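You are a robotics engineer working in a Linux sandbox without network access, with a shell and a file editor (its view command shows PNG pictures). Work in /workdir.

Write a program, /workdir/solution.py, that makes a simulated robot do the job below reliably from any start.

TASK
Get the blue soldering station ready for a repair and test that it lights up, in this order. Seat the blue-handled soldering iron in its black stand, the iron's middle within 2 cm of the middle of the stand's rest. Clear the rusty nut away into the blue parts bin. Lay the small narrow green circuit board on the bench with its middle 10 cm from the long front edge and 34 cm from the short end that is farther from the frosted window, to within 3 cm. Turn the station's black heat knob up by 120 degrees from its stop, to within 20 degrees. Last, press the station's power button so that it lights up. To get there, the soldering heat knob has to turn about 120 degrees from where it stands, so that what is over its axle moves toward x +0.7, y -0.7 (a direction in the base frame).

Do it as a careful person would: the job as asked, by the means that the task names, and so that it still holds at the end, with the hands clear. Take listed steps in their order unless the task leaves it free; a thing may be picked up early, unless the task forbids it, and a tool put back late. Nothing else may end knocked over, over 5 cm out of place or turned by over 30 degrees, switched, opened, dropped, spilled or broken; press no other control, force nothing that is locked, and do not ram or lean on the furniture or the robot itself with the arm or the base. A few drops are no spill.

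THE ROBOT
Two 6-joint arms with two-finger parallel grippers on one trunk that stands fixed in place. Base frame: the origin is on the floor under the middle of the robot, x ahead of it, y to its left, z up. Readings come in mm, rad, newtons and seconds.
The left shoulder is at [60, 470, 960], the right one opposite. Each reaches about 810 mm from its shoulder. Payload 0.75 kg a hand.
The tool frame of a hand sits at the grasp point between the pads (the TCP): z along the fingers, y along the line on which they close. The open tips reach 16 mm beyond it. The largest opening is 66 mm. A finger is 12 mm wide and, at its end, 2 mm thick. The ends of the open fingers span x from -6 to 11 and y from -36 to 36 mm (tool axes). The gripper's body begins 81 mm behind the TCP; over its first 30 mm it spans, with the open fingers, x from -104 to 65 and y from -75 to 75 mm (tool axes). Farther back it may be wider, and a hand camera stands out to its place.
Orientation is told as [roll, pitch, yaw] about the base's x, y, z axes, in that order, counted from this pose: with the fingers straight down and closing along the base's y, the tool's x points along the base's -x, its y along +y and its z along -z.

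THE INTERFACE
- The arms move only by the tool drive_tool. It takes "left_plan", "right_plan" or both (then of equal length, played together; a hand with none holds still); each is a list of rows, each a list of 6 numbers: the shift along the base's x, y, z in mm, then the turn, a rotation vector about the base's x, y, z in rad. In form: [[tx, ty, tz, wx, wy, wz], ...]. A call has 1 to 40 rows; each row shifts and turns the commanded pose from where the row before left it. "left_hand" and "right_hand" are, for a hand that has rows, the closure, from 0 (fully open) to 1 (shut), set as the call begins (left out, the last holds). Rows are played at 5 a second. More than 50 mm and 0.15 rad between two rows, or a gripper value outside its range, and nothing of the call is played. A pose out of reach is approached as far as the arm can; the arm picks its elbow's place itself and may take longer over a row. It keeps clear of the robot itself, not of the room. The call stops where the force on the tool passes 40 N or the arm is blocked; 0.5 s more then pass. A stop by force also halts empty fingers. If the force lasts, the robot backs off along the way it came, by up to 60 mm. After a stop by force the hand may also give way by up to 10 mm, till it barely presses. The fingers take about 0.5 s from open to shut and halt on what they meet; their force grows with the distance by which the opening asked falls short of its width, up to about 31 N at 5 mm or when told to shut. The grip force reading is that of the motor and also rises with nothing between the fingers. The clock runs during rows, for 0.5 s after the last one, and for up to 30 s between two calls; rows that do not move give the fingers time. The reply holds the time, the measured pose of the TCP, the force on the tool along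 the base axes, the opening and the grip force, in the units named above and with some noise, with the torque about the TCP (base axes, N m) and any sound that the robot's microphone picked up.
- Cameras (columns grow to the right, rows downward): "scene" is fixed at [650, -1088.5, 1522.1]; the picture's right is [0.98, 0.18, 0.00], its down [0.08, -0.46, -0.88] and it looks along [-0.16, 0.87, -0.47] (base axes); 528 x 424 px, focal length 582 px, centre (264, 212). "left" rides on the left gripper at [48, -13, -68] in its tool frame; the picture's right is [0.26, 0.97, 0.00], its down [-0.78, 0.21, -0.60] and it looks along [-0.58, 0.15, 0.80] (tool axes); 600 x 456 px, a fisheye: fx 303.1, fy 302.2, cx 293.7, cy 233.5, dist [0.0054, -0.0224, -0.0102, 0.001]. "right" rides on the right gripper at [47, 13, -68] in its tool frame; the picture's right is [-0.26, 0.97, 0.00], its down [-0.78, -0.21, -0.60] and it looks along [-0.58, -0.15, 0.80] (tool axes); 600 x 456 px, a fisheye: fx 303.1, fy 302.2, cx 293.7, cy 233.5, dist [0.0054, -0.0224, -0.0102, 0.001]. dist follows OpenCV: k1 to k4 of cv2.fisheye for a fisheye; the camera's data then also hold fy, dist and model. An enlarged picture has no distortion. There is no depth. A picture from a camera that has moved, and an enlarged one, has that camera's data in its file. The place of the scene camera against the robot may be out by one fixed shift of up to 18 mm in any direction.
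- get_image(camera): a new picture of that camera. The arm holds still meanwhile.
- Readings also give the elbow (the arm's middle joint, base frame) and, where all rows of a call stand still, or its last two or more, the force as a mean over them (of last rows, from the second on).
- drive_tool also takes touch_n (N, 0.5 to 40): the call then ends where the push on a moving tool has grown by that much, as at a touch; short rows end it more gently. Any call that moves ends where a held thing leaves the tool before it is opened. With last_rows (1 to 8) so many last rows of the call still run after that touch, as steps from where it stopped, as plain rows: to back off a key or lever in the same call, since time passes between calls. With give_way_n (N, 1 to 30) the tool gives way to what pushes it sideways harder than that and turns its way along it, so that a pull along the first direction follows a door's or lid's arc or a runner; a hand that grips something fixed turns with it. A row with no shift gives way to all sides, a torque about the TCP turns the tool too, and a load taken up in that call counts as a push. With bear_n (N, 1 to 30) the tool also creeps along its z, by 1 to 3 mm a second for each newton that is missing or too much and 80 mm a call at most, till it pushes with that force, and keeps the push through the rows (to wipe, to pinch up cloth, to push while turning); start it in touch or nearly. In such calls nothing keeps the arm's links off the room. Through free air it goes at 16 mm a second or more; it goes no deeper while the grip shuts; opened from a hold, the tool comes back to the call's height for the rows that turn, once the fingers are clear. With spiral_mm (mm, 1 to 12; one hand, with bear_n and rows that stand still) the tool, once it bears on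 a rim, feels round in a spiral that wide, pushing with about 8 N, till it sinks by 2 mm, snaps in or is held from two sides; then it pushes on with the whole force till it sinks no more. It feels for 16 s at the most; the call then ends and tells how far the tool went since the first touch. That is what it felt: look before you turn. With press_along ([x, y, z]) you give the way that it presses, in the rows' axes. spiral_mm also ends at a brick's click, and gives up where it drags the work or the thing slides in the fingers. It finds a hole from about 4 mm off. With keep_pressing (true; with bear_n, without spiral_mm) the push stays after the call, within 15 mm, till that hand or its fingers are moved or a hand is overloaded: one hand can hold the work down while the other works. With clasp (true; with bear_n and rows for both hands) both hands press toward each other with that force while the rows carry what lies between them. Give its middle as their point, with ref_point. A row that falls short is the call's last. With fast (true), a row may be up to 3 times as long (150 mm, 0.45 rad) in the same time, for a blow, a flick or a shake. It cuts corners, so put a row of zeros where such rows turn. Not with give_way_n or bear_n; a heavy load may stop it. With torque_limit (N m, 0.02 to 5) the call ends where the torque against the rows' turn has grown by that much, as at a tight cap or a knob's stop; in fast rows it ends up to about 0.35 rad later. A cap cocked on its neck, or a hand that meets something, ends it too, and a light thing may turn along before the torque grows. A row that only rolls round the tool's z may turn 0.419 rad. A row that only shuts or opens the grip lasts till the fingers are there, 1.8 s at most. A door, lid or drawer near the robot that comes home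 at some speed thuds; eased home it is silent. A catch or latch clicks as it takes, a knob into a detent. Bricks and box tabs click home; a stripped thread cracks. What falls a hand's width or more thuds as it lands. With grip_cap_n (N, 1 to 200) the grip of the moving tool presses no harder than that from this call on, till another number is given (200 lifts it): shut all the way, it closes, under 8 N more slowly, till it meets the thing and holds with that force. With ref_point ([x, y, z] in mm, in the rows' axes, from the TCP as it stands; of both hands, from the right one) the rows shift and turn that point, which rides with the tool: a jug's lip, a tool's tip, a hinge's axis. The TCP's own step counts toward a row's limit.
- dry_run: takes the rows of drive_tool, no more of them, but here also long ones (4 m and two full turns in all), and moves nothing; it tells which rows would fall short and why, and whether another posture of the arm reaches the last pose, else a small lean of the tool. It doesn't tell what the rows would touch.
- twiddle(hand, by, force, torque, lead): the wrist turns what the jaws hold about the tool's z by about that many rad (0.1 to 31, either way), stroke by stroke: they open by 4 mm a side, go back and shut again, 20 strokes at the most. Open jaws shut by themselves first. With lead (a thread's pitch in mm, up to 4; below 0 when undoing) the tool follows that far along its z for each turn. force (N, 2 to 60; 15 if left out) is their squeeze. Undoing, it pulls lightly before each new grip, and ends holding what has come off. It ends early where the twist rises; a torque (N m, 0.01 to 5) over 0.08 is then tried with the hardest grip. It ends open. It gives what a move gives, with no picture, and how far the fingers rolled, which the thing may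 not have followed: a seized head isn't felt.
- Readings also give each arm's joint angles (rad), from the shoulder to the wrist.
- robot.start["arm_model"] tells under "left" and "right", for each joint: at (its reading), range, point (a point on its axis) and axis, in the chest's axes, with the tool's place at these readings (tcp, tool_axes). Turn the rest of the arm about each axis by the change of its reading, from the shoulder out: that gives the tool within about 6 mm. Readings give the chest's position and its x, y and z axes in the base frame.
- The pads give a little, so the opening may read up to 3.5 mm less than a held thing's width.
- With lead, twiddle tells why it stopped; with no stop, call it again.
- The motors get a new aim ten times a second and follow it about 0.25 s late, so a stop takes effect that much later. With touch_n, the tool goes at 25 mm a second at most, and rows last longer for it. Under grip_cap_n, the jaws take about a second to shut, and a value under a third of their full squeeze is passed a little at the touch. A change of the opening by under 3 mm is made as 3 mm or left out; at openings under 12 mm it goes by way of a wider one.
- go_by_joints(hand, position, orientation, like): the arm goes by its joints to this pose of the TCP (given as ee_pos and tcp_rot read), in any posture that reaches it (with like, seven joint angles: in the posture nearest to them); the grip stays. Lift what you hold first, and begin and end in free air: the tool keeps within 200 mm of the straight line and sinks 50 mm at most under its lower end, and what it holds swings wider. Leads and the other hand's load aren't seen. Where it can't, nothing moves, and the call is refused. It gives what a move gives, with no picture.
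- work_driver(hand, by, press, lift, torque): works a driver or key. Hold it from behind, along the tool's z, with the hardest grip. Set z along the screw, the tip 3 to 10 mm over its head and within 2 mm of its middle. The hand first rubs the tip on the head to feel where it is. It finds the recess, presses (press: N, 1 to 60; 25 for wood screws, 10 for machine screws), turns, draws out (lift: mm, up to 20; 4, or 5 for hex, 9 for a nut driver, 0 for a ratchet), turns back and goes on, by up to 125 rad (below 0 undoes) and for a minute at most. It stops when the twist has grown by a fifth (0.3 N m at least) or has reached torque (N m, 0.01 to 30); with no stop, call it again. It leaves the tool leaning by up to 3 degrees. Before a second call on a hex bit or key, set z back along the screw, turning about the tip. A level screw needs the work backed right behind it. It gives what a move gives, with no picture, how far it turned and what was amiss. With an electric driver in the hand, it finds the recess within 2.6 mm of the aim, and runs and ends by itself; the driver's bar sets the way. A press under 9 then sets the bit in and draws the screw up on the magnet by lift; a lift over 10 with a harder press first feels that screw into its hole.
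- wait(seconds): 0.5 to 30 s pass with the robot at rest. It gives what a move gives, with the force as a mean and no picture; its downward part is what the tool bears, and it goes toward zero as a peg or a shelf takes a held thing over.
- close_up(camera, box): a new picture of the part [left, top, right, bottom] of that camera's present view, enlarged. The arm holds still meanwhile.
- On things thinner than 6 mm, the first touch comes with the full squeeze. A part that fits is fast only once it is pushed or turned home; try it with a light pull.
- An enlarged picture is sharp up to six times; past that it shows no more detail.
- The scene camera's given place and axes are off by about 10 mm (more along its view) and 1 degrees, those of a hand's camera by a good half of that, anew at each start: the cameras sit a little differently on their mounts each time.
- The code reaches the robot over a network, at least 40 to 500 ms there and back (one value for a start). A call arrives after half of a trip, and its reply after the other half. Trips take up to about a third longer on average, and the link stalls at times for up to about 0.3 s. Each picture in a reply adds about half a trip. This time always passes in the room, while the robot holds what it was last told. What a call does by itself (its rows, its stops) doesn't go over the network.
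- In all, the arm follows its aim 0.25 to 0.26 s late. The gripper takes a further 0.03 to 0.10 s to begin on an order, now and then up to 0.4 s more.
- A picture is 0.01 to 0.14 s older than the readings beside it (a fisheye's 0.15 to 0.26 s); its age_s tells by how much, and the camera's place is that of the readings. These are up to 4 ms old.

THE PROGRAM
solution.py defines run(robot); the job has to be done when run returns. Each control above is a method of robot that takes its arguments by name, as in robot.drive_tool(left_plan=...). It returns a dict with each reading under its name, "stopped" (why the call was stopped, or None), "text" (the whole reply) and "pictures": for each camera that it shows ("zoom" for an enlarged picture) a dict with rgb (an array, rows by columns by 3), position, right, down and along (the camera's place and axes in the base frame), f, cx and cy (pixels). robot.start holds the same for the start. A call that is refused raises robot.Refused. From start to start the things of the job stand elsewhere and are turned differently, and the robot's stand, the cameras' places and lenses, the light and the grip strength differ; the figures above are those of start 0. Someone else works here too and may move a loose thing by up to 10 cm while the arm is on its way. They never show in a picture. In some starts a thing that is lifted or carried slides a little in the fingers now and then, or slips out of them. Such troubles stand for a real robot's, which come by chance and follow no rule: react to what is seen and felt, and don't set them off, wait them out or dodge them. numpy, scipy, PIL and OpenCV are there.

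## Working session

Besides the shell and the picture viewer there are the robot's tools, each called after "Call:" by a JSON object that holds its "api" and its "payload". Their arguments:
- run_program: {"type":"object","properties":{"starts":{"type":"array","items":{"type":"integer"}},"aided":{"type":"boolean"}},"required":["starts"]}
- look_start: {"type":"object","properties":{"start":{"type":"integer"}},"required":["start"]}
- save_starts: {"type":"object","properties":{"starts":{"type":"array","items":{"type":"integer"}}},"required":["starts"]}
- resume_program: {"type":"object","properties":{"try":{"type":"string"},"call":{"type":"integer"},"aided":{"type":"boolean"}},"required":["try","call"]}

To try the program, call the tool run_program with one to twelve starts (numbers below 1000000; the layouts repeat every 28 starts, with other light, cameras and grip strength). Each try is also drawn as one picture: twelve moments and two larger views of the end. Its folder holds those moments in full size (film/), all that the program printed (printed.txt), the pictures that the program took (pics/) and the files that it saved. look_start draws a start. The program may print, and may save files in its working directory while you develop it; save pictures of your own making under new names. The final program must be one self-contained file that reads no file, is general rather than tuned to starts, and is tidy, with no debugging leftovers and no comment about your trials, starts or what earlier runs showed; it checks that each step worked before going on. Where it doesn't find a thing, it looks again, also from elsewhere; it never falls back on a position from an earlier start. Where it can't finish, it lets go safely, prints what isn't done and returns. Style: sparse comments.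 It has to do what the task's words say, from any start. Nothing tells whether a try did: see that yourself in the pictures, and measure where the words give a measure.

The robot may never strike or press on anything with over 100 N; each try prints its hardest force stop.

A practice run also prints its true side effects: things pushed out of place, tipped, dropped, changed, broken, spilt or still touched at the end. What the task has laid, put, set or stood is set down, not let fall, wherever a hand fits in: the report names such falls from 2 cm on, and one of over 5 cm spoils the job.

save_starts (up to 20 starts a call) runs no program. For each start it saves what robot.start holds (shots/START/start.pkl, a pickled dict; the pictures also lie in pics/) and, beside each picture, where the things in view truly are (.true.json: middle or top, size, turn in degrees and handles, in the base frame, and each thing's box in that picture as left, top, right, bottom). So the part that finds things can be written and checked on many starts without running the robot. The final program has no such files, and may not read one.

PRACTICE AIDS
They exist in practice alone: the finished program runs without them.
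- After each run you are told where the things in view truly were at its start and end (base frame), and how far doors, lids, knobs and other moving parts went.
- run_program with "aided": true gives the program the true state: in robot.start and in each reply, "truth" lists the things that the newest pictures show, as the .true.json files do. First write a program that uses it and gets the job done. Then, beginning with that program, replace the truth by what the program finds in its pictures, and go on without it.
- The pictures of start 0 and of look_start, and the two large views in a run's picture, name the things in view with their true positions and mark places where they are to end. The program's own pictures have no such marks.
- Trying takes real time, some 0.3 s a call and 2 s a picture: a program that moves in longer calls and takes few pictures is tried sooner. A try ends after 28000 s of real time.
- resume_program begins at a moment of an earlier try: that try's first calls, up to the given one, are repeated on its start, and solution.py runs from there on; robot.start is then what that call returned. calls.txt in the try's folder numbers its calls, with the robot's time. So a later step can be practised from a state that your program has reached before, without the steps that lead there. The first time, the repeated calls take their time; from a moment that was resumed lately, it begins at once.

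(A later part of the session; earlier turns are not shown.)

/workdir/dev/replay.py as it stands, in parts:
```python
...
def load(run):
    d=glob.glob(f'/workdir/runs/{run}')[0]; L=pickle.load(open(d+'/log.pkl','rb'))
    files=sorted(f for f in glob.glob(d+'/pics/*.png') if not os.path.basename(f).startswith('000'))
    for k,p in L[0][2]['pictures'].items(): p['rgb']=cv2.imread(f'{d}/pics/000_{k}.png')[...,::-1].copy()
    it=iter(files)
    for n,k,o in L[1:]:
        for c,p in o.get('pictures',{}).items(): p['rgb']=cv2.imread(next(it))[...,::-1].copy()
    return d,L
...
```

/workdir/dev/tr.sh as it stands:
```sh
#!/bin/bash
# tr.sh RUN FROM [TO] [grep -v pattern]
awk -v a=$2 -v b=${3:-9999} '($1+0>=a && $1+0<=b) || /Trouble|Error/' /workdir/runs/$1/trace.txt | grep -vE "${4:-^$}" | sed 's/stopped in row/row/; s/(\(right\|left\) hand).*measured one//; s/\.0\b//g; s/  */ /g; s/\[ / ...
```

View /workdir/dev/a.png

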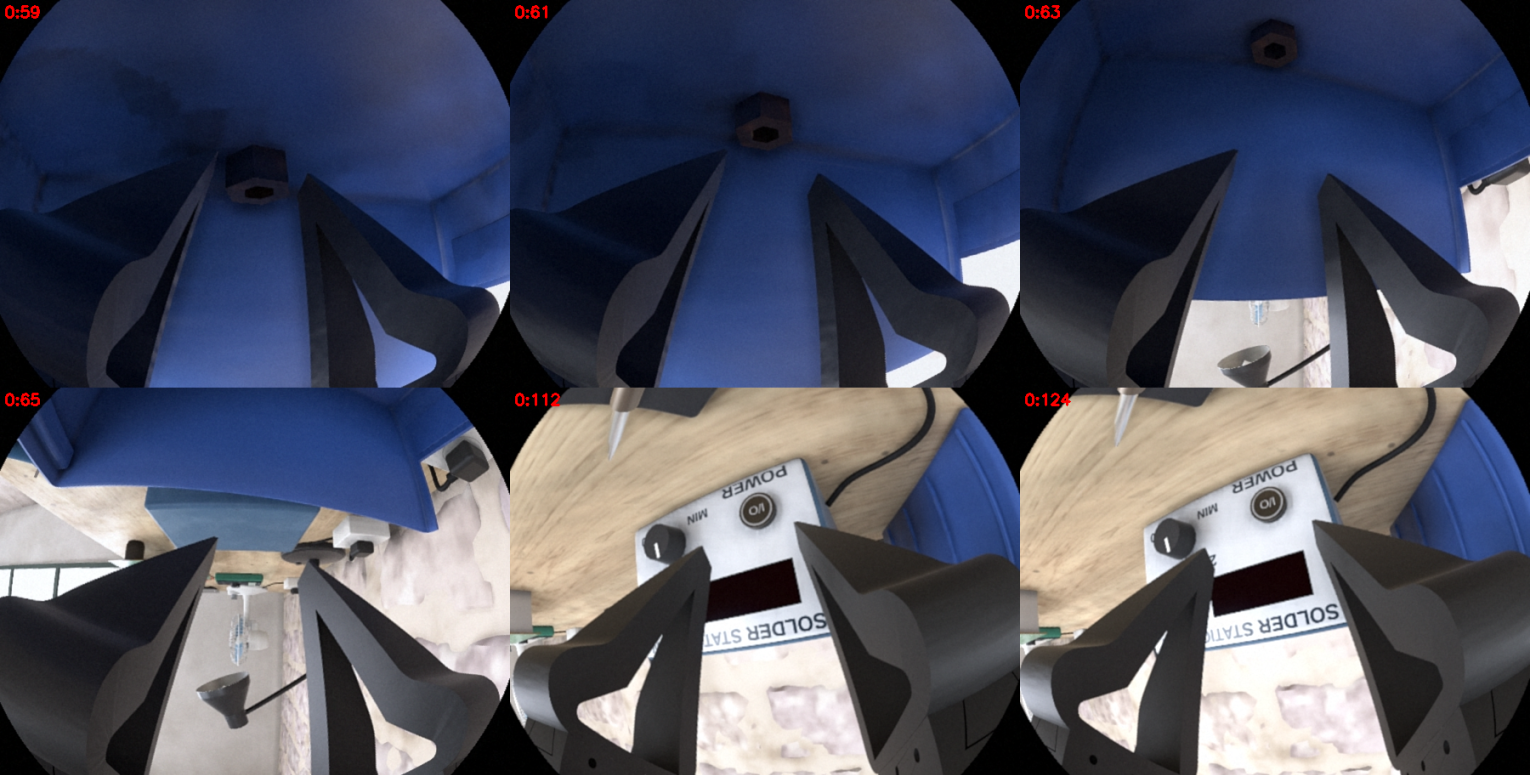

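```bash
cd /workdir && python3 - <<'E'
import pickle,sys,numpy as np,glob
exec(''.join(open(f).read() for f in sorted(glob.glob('/workdir/src/*.py'))))
np.set_printoptions(precision=1,suppress=True,linewidth=200)
L=pickle.load(open('runs/014_start0/log.pkl','rb'))
for i,(n,k,o) in enumerate(L):
    if i>=84 and n=='get_image':
        print(i,[{a:b for a,b in t.items() if a in('centre','yaw','open','at','turned','value','slid')} for t in o['truth'] if t['name'] in('soldering heat knob','soldering station power button')])
print([t for t in L[124][2]['truth'] if 'button' in t['name']])
for i in range(113,122):
    o=L[i][2]; print(i,np.array(o['right_ee_pos']),np.array(o['right_joint angles']).round(3).tolist(),np.array(o['right_force']),np.array(L[i][1]['right_plan']).sum(0)[:3],len(L[i][1]['right_plan']),[l for l in o['text'].split('\n') if 'sound' in l or 'hear' in l])
E
dev/tr.sh 014_start0 84 110 'TRUTH|locate' | cut -c1-120
```

```text
84 [{'centre': [706.0, -109.0, 926.0]}, {'centre': [668.0, -62.0, 926.0]}]
93 [{'centre': [708.0, -106.0, 926.0]}, {'centre': [670.0, -59.0, 926.0]}]
102 [{'centre': [710.0, -105.0, 926.0]}, {'centre': [672.0, -58.0, 926.0]}]
110 [{'centre': [710.0, -104.0, 926.0]}, {'centre': [672.0, -58.0, 926.0]}]
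112 [{'centre': [710.0, -104.0, 926.0]}, {'centre': [672.0, -58.0, 926.0]}]
124 [{'centre': [711.0, -101.0, 926.0]}, {'centre': [674.0, -54.0, 926.0]}]
126 [{'centre': [711.0, -101.0, 926.0]}, {'centre': [674.0, -54.0, 926.0]}]
[{'name': 'soldering station power button', 'centre': [674.0, -54.0, 926.0], 'handles': [[672.0, -55.0, 926.0]], 'moves': 'slides', 'axis': [0.72, 0.69, 0.0], 'now': -0.0, 'shut_open': [0.0, 2.0]}]
113 [636.6 -78.1 974.2] [0.609, 0.782, 0.0, 0.853, -0.065, 0.702, 0.113] [-3.  -3.7  1.8] [0. 0. 0.] 5 []
114 [656.7 -67.4 943.6] [0.599, 0.932, 0.0, 0.668, -0.028, 0.74, 0.075] [-28.3 -18.1  -3.7] [ 23.    7.3 -31.4] 7 []
115 [668.2 -58.9 931.3] [0.599, 1.168, 0.0, 0.232, -0.021, 0.97, 0.066] [ 1.   0.4 -0.4] [ 9.7 14.7  0.5] 10 ['heard: click, click']
116 [659.2 -67.  938. ] [0.597, 0.967, 0.0, 0.611, -0.021, 0.777, 0.072] [-9.1 -6.7  2. ] [-12.7 -17.6  28.4] 5 []
117 [658.1 -67.2 945.4] [0.597, 0.935, 0.0, 0.66, -0.023, 0.74, 0.07] [20.1 12.8  3.3] [-2.7 -3.7 45.4] 4 []
118 [659.9 -68.6 959.3] [0.593, 0.915, 0.0, 0.663, -0.017, 0.731, 0.068] [19.2 13.3  4.9] [-1.6 -3.5 38. ] 4 []
119 [656.3 -69.6 948.4] [0.595, 0.916, 0.0, 0.688, -0.024, 0.731, 0.075] [26.6 17.3  3.7] [-4.9  0.8 -1.8] 3 []
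120 [654.7 -70.  938.7] [0.595, 0.916, 0.0, 0.712, -0.021, 0.714, 0.068] [20.3 14.  -1.4] [-0.6 -1.  -5.8] 3 []
121 [654.1 -68.7 938.5] [0.595, 0.915, 0.0, 0.716, -0.01, 0.712, 0.056] [27.  17.6  1.6] [0. 0. 0.] 5 []
84 pointer -119.99999999999999
84 stroke_way cost 13.6 gap 34 z [0.9 8.4 -5.4] x [0.5 -5.5 -8.4]
85 move right 4 calls 1 at [681. -121. 949.] err [-0.1 -0.3 0.1] F [-22. -10. 2.] gap 34 
87 move right 5 calls 2 at [698. -111. 937.] err [2.5 -2.3 0.3] F [-4. -4. 5.] gap 33.8 
88 gap 0 -> 22.7 30.7
89 move right 14 calls 1 at [701. -116. 937.] err [0.8 -1.6 1.8] F [-31. -10. 2.] gap 22.7 
90 gap 34 -> 33.8 0
91 move right 6 calls 1 at [684. -151. 955.] err [1.4 -0.5 -0.8] F [30. 10. -4.] gap 33.8 
91 stroke_way cost 11.2 gap 34 z [0.9 8.4 -5.4] x [0.5 -5.5 -8.4]
92 move right 12 calls 1 at [667. -133. 961.] err [0.6 -0.8 0.1] F [21. 8. -5.] gap 33.8 
93 pointer -78
93 stroke_way cost 10.7 gap 34 z [1.1 8.3 -5.4] x [0.9 -5.5 -8.3]
94 move right 4 calls 1 at [682. -120. 950.] err [-0.6 -0.3 0.6] F [-23. -10. -0.] gap 33.8 
96 move right 5 calls 2 at [700. -110. 938.] err [2.3 -1.7 1. ] F [-5. -4. 4.] gap 33.8 
97 gap 0 -> 22.4 31.1
98 move right 14 calls 1 at [703. -114. 938.] err [0.5 -1. 2.4] F [-30. -9. 2.] gap 22.4 
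99 gap 34 -> 34.3 0
100 move right 6 calls 1 at [686. -149. 960.] err [1.9 -1.1 1.1] F [32. 9. -4.] gap 34.3 
100 stroke_way cost 7.7 gap 34 z [0.4 8.7 -5. ] x [-0.2 -5. -8.7]
101 move right 10 calls 1 at [670. -136. 960.] err [-0. -0.1 1.4] F [23. 8. -5.] gap 34.3 
102 pointer -42
102 stroke_way cost 6.5 gap 34 z [1.2 8.3 -5.4] x [0.3 -5.5 -8.4]
103 move right 3 calls 1 at [681. -121. 951.] err [-1.4 -0.8 1.8] F [-23. -11. -1.] gap 34.3 
104 move right 5 calls 1 at [697. -109. 938.] err [-0.6 -0.5 1.4] F [-27. -13. -0.] gap 34.3 
105 gap 0 -> 22.4 31.2
106 move right 13 calls 1 at [702. -114. 938.] err [0.5 -1.1 2.5] F [-28. -9. 2.] gap 22.1 
107 gap 34 -> 34.3 0
108 move right 6 calls 1 at [682. -149. 958.] err [0.9 -0.4 -0.4] F [29. 10. -4.] gap 34.3 
108 stroke_way cost 4.2 gap 34 z [-0.3 8.7 -4.9] x [-2.3 -4.8 -8.5]
109 move right 7 calls 1 at [673. -140. 958.] err [1.1 0.2 0.2] F [25. 8. -5.] gap 34.3 
110 pointer -6.000000000000001
110 press_way cost 13.8 gap 0 z [1.6 6.9 -7.1] x [-1.6 -6.9 -7.1]
```

```bash
cd /workdir; ls; ls src dev runs; wc -l src/*.py; cat dev/build.sh; cat dev/wrap.py
```

```text
dev
pics
runs
shots
solution.py
src
start0
dev:
a.png
b1.png
b2.png
base.py
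build.sh
data.py
ed.py
ex1.py
ex2.py
ex3.py
ex4.py
exp_seat.py
lagfit.py
lagtrace.py
loc0.py
m_right0.png
m_right12.png
m_right24.png
m_scene0.png
m_scene12.png
m_scene24.png
mont.py
mounts.pkl
off.pkl
p006.pkl
p1.py
p2.py
pics.py
plan.py
prep.py
replay.py
seatsum.py
survey_eval.py
sv.py
t1.py
t10.py
t11.py
t12.py
t13.py
t14.py
t15.py
t16.py
t17.py
t18.py
t19.py
t2.py
t3.py
t4.py
t5.py
t6.py
t7.py
t8.py
t9.py
tr.sh
truth.py
wrap.py

runs:
002_start1
004_start0
005_start0
006_start0
007_start0
008_start2
008_start8
009_start10
009_start13
009_start15
009_start16
009_start17
009_start19
009_start22
009_start24
009_start26
009_start4
009_start6
009_start7
010_start0
010_start4
011_start0
011_start4
012_start0
012_start4
013_start11
013_start26
013_start4
013_start7
014_start0
014_start11
014_start4
014_start7
015_start1
015_start11
015_start12
015_start16
015_start19
015_start2
015_start20
015_start23
015_start3
015_start5
015_start7
015_start8

src:
a_kin.py
b_view.py
c_things.py
d_arm.py
e_cell.py
f_job.py
   94 src/a_kin.py
  222 src/b_view.py
  276 src/c_things.py
  145 src/d_arm.py
  272 src/e_cell.py
  470 src/f_job.py
 1479 total
#!/bin/bash
# build.sh [final]: the practice build sends its chatter to trace.txt
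cd /workdir
if [ "$1" = final ]; then cat src/*.py > solution.py; else
{ cat src/*.py; sed 's/\bprint(/_say(/g' dev/wrap.py; cat <<'PY'
def _say(*a):
    with open('trace.txt','a') as f: print(*a,file=f)
PY
} > solution.py; fi
python3 -c "exec(open('solution.py').read())"


# ===== practice wrapper (not part of the final program)
import pickle as _pk, time as _time, traceback as _tb
np.set_printoptions(precision=1, suppress=True, linewidth=200)
_WATCH=('soldering iron','iron stand','rusty nut','green circuit board')
class _Proxy:
    def __init__(s, robot): s.r=robot; s.start=robot.start; s.Refused=robot.Refused; s.log=[('start',{},s.strip(robot.start))]
    def strip(s,o):
        o=dict(o); o['pictures']={k:{a:b for a,b in p.items() if a!='rgb'} for k,p in o.get('pictures',{}).items()}; return o
    def __getattr__(s,name):
        def call(**k):
            try: o=getattr(s.r,name)(**k)
            except s.Refused as e:
                s.log.append((name,k,{'refused':str(e)})); print('REFUSED',name,e); raise
            s.log.append((name,k,s.strip(o)))
            if 'truth' in o and name=='get_image': print(len(s.log)-1,'TRUTH',*[f"{t['name'][-12:]} {t.get('centre') or t.get('top')} {t.get('yaw','')} {t.get('foot_top_z','')}" for t in o['truth'] if t['name'] in _WATCH])
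            if o.get('stopped'): print(len(s.log)-1,'STOP',o['stopped'][:200],[o.get(h+'_force') for h in ('left','right')])
            return o
        return call
_P=[None]
def _n(): return len(_P[0].log)-1
def _hook(cls,name,after,before=lambda *a,**k:None):
    f=getattr(cls,name)
    def g(*a,**k):
        b=before(*a,**k); r=f(*a,**k); after(r,b,*a,**k); return r
    setattr(cls,name,g)
_hook(Workplace,'locate',lambda r,b,s,arm,view:print(_n(),'locate',arm.side,r,'jump',arm.pose[0]-b[0],np.degrees(rotvec(arm.pose[1]@b[1].T))),lambda s,arm,view:arm.pose)
def _f(r,b,s,shape,*a):
    t=s.things.get(shape)
    print(_n(),'find',NAMES[shape],r,*(((t.p-s.corner)@s.axes,'yaw %.0f q %.2f seen %.2f'%(np.degrees(np.arctan2(t.R[1,0],t.R[0,0]))+45,t.quality,t.seen),'moved',None if b is None else (t.p-b.p)@s.axes) if t else ()))
_hook(Workplace,'find',_f,lambda s,shape,*a:s.things.get(shape))
def _fo(r,b,s,path,*a,**k):
    print(_n(),'  move',s.side,len(path),'calls',_n()-b,'at',s.pose[0].round(),'err',s.pose[0]-fk(s.side,path[-1])[0],'F',np.round(_P[0].log[-1][2].get(s.side+'_force',0)),'gap %.1f'%s.gap,r or '')
_hook(Arm,'follow',_fo,lambda *a,**k:_n())
_hook(Arm,'set_gap',lambda r,b,s,gap,**k:print(_n(),'  gap',gap,'->',s.gap,s.squeeze))
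def _st(r,b,s,arm,*poses,**k): pass
def _way(name):
    def a(w,b,s,*x,**k):
        if w and not _depth: print(_n(),name,'cost %.1f gap %d'%(w.cost,w.gap),'z',w.R[:,2]@s.axes*10,'x',w.R[:,0]@s.axes*10)
    f=getattr(Job,name)
    def g(s,*x,**k):
        _depth.append(1)
        try: w=f(s,*x,**k)
        finally: _depth.pop()
        a(w,None,s); return w
    setattr(Job,name,g)
_depth=[]
for _name in [n for n in vars(Job) if n.endswith('_way')]: _way(_name)
_hook(Job,'iron_offset',lambda r,b,s,*a:print(_n(),'iron_offset',r,s.things.get(IRON) and ('q %.2f'%s.things[IRON].quality,'dir',s.things[IRON].R[:,0]@s.things[STAND].R*10)))
_hook(Workplace,'check_load',lambda r,b,s,arm,view:print(_n(),'load',NAMES[b.shape],'was',b.p,'now',arm.load.p,'turn',np.degrees(rotvec(arm.load.R@b.R.T)),'q %.2f'%arm.load.quality,'KEPT' if arm.load is b else ''),lambda s,arm,view:arm.load)
_hook(Job,'pointer',lambda r,b,s,*a:print(_n(),'pointer',r and np.degrees(r)))
_hook(Job,'lit',lambda r,b,s,*a:print(_n(),'lit',r))
_run=run
def run(robot):
    p=_P[0]=_Proxy(robot); t=_time.time()
    try: _run(p)
    except Exception: print(_tb.format_exc())
    print('calls',len(p.log),'real',round(_time.time()-t),'cpu',round(_time.process_time()))
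    _pk.dump(p.log,open('log.pkl','wb'))
```

```bash
cd /workdir; cat src/a_kin.py src/b_view.py
```

```text
"""Ready the soldering station: iron into its stand, nut into the bin, board to its place, heat up, power on."""
import copy
import functools
import itertools

import cv2
import numpy as np
from scipy.optimize import least_squares
from scipy.sparse.csgraph import connected_components
from scipy.spatial import cKDTree
from scipy.spatial.transform import Rotation

TOP = 900.0
UP = np.array([0.0, 0.0, 1.0])


class Trouble(Exception):
    pass


def unit(v):
    return np.asarray(v, float) / np.linalg.norm(v)


def degrees(first, last, step):
    return np.radians(np.arange(first, last + step / 2, step))


def bearing(v):
    return np.arctan2(v[1], v[0])


def turn(axis, angle):
    return Rotation.from_rotvec(unit(axis) * angle).as_matrix()


def rotvec(R):
    return Rotation.from_matrix(R).as_rotvec()


def rx(a):
    c, s = np.cos(a), np.sin(a)
    return np.array([[1, 0, 0], [0, c, -s], [0, s, c]])


def ry(a):
    c, s = np.cos(a), np.sin(a)
    return np.array([[c, 0, s], [0, 1, 0], [-s, 0, c]])


def rz(a):
    c, s = np.cos(a), np.sin(a)
    return np.array([[c, -s, 0], [s, c, 0], [0, 0, 1]])


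# ---------------------------------------------------------------- kinematics

DOWN = np.diag([-1.0, 1.0, -1.0])
SHOULDER = {"left": np.array([60, 470, 960.0]), "right": np.array([60, -470, 960.0])}
UPPER, KINK, FORE, HAND = np.hypot(60, 300), np.arctan2(60, 300), 300.0, 199.8


def hand_rot(heading, tilt=0.0):
    return rz(heading) @ ry(-tilt) @ DOWN


def chain(side, q):
    """Elbow, wrist, TCP and tool axes."""
    elbow = SHOULDER[side] + rz(q[0]) @ ry(q[1] + KINK) @ [0, 0, UPPER]
    fore = rz(q[0]) @ ry(q[1] + q[2] - np.pi / 2)
    wrist = elbow + fore[:, 0] * FORE
    R = fore @ rx(q[3]) @ ry(q[4]) @ rx(q[5]) @ ry(np.pi / 2)
    return elbow, wrist, wrist + R[:, 2] * HAND, R


def fk(side, q):
    return chain(side, q)[2:]


def ik(side, p, R):
    w = p - R[:, 2] * HAND - SHOULDER[side]
    cos = (w @ w - UPPER**2 - FORE**2) / (2 * UPPER * FORE)
    if cos >= 1:
        return None
    bend, q0 = np.arccos(cos), np.arctan2(w[1], w[0])
    q1 = np.arctan2(np.hypot(w[0], w[1]), w[2]) - np.arctan2(FORE * np.sin(bend), UPPER + FORE * cos) - KINK
    M = (rz(q0) @ ry(q1 + bend + KINK - np.pi / 2)).T @ R @ ry(-np.pi / 2)
    return np.array([q0, q1, bend + KINK, np.arctan2(M[1, 0], -M[2, 0]),
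                     np.arccos(np.clip(M[0, 0], -1, 1)), np.arctan2(M[0, 1], M[0, 2])])


def read_pose(side, reply):
    R = Rotation.from_euler("xyz", reply[side + "_tcp_rot"]).as_matrix() @ DOWN
    return np.array(reply[side + "_ee_pos"], float), R


# ---------------------------------------------------------------- cameras

# Cross-sections of a finger in the tool frame: z, x from, x to, y from, y to (y counted from the pad).
FINGER = np.array([[16, -0.4, 9.5, 0, 1.5], [-32, -17, 18.5, 4.2, 23.4], [-52, -27, 27.5, 6, 26], [-70, -27, 27, 7.5, 26]])
FINGERTIP = np.array([[15.1, 14.5, -14], [9.5, 0.2, 16], [-0.4, 0, 16], [-10.6, 2.6, -14]])
MAP_ORIGIN, MAP_SIZE = np.array([120.0, -620.0]), (800, 900)


def blur(image, sigma):
    return cv2.GaussianBlur(np.asarray(image, np.float32), (0, 0), sigma)


def morph(mask, op, size):
    kernel = cv2.getStructuringElement(cv2.MORPH_ELLIPSE, (size, size))
    return cv2.morphologyEx(mask.astype(np.uint8), op, kernel) > 0


def wire(corners, n=5):
    """Points along all lines between the corners, since a fisheye bends them."""
    return np.concatenate([np.linspace(a, b, n) for a, b in itertools.combinations(np.asarray(corners, float), 2)])


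class Camera:
    """A hand's fisheye: its lens, its place on the hand and the colour in which it sees the bench."""

    def __init__(self, picture, tool):
        self.f = np.array([picture["f"], picture["fy"]])
        self.centre = np.array([picture["cx"], picture["cy"]])
        self.angle = np.linspace(0, 1.45, 300)
        self.radius = self.angle * np.polyval([*picture["dist"][::-1], 1], self.angle**2)
        height, width = picture["rgb"].shape[:2]
        grid = np.dstack(np.meshgrid(np.arange(width), np.arange(height)))
        self.disc = np.linalg.norm((grid - self.centre) / self.f, axis=2) < 1.02
        axes = Rotation.from_matrix(np.c_[picture["right"], picture["down"], picture["along"]]).as_matrix()
        self.p, self.R = tool[1].T @ (picture["position"] - tool[0]), tool[1].T @ axes
        self.tint = None

    def pixel(self, X):
        r = np.hypot(X[..., 0], X[..., 1]) + 1e-9
        scale = np.interp(np.arctan2(r, X[..., 2]), self.angle, self.radius, right=4) / r
        return self.centre + self.f * X[..., :2] * scale[..., None]

    def ray(self, pixel):
        xy = (pixel - self.centre) / self.f
        r = np.linalg.norm(xy, axis=-1, keepdims=True) + 1e-9
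        angle = np.interp(r, self.radius, self.angle)
        return np.concatenate([np.sin(angle) * xy / r, np.cos(angle)], -1)

    def calibrate(self, images, gap):
        """Fit the mount to the open fingers, the only thing that is dark in all the images."""
        light = np.max([blur(image.max(2), 0.7) for image in images], 0)
        level = (np.percentile(light[100:330, 100:500], 10) + np.median(light[100:200, 200:400])) / 2
        dark = np.zeros(light.shape, np.uint8)
        dark[40:330, 60:540] = morph(light < level, cv2.MORPH_OPEN, 3)[40:330, 60:540]
        contours = sorted(cv2.findContours(dark, cv2.RETR_EXTERNAL, cv2.CHAIN_APPROX_NONE)[0], key=cv2.contourArea)[-2:]
        tips = []
        for contour, s in zip(sorted((c[:, 0] for c in contours), key=lambda c: c[:, 0].mean()), (-1, 1)):
            apex = contour[np.argmax(contour @ [-s, -0.9])]
            model = (FINGERTIP + [0, gap / 2, 0]) * [1, s, 1]
            model = np.array([np.interp(np.linspace(0, 3, 10), range(4), axis) for axis in model.T]).T
            tips.append((contour[np.linalg.norm(contour - apex, axis=1) < 62], model))

        def mount(x):
            return self.p + x[:3], Rotation.from_rotvec(x[3:] / 100).as_matrix() @ self.R

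        def misfit(x):
            p, R = mount(x)
            out = []
            for seen, model in tips:
                line = self.pixel((model - p) @ R)
                step, off = np.diff(line, axis=0), seen[:, None] - line[:-1]
                off = off - np.clip((off * step).sum(-1) / (step**2).sum(-1), 0, 1)[..., None] * step
                signed = np.linalg.norm(off, axis=-1) * np.sign(off[..., 0] * step[:, 1] - off[..., 1] * step[:, 0])
                out.append(signed[np.arange(len(seen)), np.abs(signed).argmin(1)])
            return np.concatenate(out + [x[:3] * 0.6, x[3:] * 3])

        fit = least_squares(misfit, least_squares(misfit, np.zeros(6)).x, loss="soft_l1")
        if len(tips) < 2 or np.median(np.abs(fit.fun)) > 1:
            return False
        self.p, self.R = mount(fit.x)
        return True

    def learn_tint(self, images):
        rgb = np.concatenate([blur(image, 1.5)[self.disc][::7] for image in images]) + 2
        rgb = rgb[rgb[:, 1] > 0.6 * np.percentile(rgb[:, 1], 90)]
        chroma = np.log(rgb[:, [0, 2]] / rgb[:, [1]])
        warmth = chroma[:, 0] - chroma[:, 1]
        self.tint = np.median(chroma[warmth > np.percentile(warmth, 75)], 0)
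        for _ in range(5):
            self.tint = np.median(chroma[np.linalg.norm(chroma - self.tint, axis=1) < 0.08], 0)

    def fingers(self, gap):
        mask = np.zeros(self.disc.shape, np.uint8)
        for s, k in itertools.product((-1, 1), range(len(FINGER) - 1)):
            corners = [(x, s * (gap / 2 + y), c[0]) for c in FINGER[k:k + 2] for x in c[1:3] for y in c[3:5]]
            outline = cv2.convexHull(self.pixel((wire(corners) - self.p) @ self.R).astype(np.int32))
            cv2.fillConvexPoly(mask, outline, 1)
        return morph(mask, cv2.MORPH_DILATE, 9)


def offset_doubt(side, q, angle, shift):
    """Covariance of joint offsets that turn the hand by about that angle, yet shift the TCP only that far."""
    J = np.array([(fk(side, q + e)[0] - fk(side, q)[0]) / 1e-5 for e in np.eye(6) * 1e-5]).T
    return np.linalg.inv(np.eye(6) / angle**2 + J.T @ J / shift**2)


class View:
    """A picture with its colours told relative to the bench's wood, and the pose it was taken from."""

    def __init__(self, side, camera, image, q, gap, offset):
        self.side, self.camera, self.image, self.q, self.gap = side, camera, image, q, gap
        rgb = blur(image, 0.8) + 2
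        self.red, self.blue = np.moveaxis(np.log(rgb[..., [0, 2]] / rgb[..., [1]]) - camera.tint, 2, 0).astype(np.float32)
        woody = (np.abs(blur(self.red, 1.5)) < 0.09) & (np.abs(blur(self.blue, 1.5)) < 0.11) & camera.disc
        fingers = camera.fingers(gap)
        sample = rgb[..., 1][woody & ~fingers]
        self.light = np.log(rgb[..., 1] / (np.median(sample) if len(sample) > 2000 else 150))
        self.wood = woody & (self.light > -0.6)
        self.seen = camera.disc & ~(fingers & ~morph(self.wood, cv2.MORPH_OPEN, 5))
        self.colours = colours(self)
        self.place(offset)

    def pose(self, offset):
        p, R = fk(self.side, self.q + offset)
        return p + R @ self.camera.p, R @ self.camera.R

    def place(self, offset):
        self.offset = offset
        self.p, self.R = self.pose(offset)

    def pixel(self, X):
        return self.camera.pixel((X - self.p) @ self.R)

    def sample(self, image, X):
        """Values of the image where the points X appear; zero outside the picture."""
        px = np.rint(self.pixel(X)).astype(int)
        x, y = px[..., 0], px[..., 1]
        inside = (x >= 0) & (y >= 0) & (x < image.shape[1]) & (y < image.shape[0])
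        return image[y * inside, x * inside] * inside

    def grain(self):
        """The wood's grain seen from above at 1 mm a pixel, and how well each pixel is seen."""
        axes = [MAP_ORIGIN[i] + np.arange(1.5, MAP_SIZE[i], 4) for i in (0, 1)]
        X = np.dstack(np.meshgrid(*axes, [TOP]))
        px = cv2.resize(self.pixel(X).astype(np.float32), MAP_SIZE)
        footprint = ((X - self.p) ** 2).sum(-1) / (self.p[2] - TOP) / self.camera.f[0]
        footprint = cv2.resize(footprint.astype(np.float32), MAP_SIZE)
        thin = self.light < cv2.morphologyEx(self.light, cv2.MORPH_CLOSE, np.ones((7, 7))) - 0.35
        clean = morph(self.wood & self.seen & ~thin, cv2.MORPH_ERODE, 7).astype(np.uint8)
        mask = (cv2.remap(clean, px, None, cv2.INTER_NEAREST) * (footprint < 3)).astype(np.float32)
        flat = cv2.remap(self.light, px, None, cv2.INTER_LINEAR) * mask
        fine, coarse = (blur(flat, s) / (blur(mask, s) + 1e-4) for s in (1, 4))
        return np.clip((fine - coarse) * mask, -0.05, 0.05), mask / np.maximum(footprint, 0.7) ** 2


def match_grain(first, second, reach, half=20):
    """Patches of the first grain found again in the second: places in both, and the weight of the match."""
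    shared = cv2.blur(((first[1] > 0) & (second[1] > 0)).astype(np.float32), (2 * half + 1,) * 2)
    m, found = half + reach + 1, []
    for y, x in np.argwhere(shared[m:-m:half, m:-m:half] > 0.55) * half + m:
        score = cv2.matchTemplate(second[0][y - m:y + m + 1, x - m:x + m + 1],
                                  first[0][y - half:y + half + 1, x - half:x + half + 1], cv2.TM_CCOEFF_NORMED)
        _, best, _, (i, j) = cv2.minMaxLoc(score[1:-1, 1:-1])
        n = score[j:j + 3, i:i + 3].astype(float)
        twist = (n[2, 2] + n[0, 0] - n[0, 2] - n[2, 0]) / 4
        sharp = -np.array([[n[1, 2] + n[1, 0] - 2 * best, twist], [twist, n[2, 1] + n[0, 1] - 2 * best]])
        if best > 0.4 and n.max() <= best and np.linalg.det(sharp) > 1e-5:
            shift = np.clip(np.linalg.solve(sharp, [n[1, 2] - n[1, 0], n[2, 1] - n[0, 1]]) / 2, -1, 1) + [i - reach, j - reach]
            weight = np.linalg.cholesky(sharp * 6 / (1.05 - best)).T
            found.append([*(MAP_ORIGIN + [x, y]), *(MAP_ORIGIN + [x, y] + shift), *weight.ravel()])
    found = np.reshape(found, (-1, 8))
    return found[:, :2], found[:, 2:4], found[:, 4:].reshape(-1, 2, 2)


def align(views, cov, reaches, bench=None):
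    """Find the joint offsets at which the views' grain agrees, with each other or with the bench's map.

    Returns their covariance and the share of patches that agree."""
    prior = np.concatenate([view.offset for view in views])
    x, info = prior.copy(), np.linalg.inv(cov)

    def rays(view, xy):
        return (np.c_[xy, np.full(len(xy), TOP)] - view.p) @ view.R

    def land(pose, ray):
        ray = ray @ pose[1].T
        return pose[0][:2] + ray[:, :2] * (TOP - pose[0][2]) / ray[:, 2:]

    def misfit(x):
        poses = [view.pose(offset) for view, offset in zip(views, x.reshape(-1, 6))]
        out = []
        for a, b, ray_a, ray_b, weight in links:
            gap = land(poses[a], ray_a) - (land(poses[b], ray_b) if b is not None else ray_b)
            scale = np.mean([(views[k].p[2] - TOP) / (poses[k][0][2] - TOP) for k in (a, b) if k is not None])
            out.append(np.einsum("nij,nj->ni", weight, gap) * scale)
        return np.concatenate(out)

    for reach in reaches:
        grains, links = [view.grain() for view in views], []
        for a, view in enumerate(views):
            for b in [None] if bench else range(a):
                here, there, weight = match_grain(grains[a], bench or grains[b], reach)
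                links.append((a, b, rays(view, here), there if bench else rays(views[b], there), weight))
        if sum(len(link[2]) for link in links) < 8:
            return cov, 0.0
        for spread in np.geomspace(reach / 2, max(reach / 12, 0.8), 8):
            r = misfit(x)
            J = np.array([(misfit(x + e) - r).ravel() / 1e-5 for e in np.eye(len(x)) * 1e-5]).T
            trust = np.repeat(1 / (1 + (r**2).sum(1) / spread**2) ** 2, 2) / spread**2
            H = J.T @ (J * trust[:, None]) + info
            x = x - np.linalg.solve(H, J.T @ (trust * r.ravel()) + info @ (x - prior))
        for view, offset in zip(views, x.reshape(-1, 6)):
            view.place(offset)
    return np.linalg.inv(H), np.mean(np.linalg.norm(misfit(x), axis=1) < 1.2)


def merge_grain(views):
    grains = [view.grain() for view in views]
    weight = sum(w for _, w in grains)
    return sum(g * w for g, w in grains) / (weight + 1e-6), weight
```

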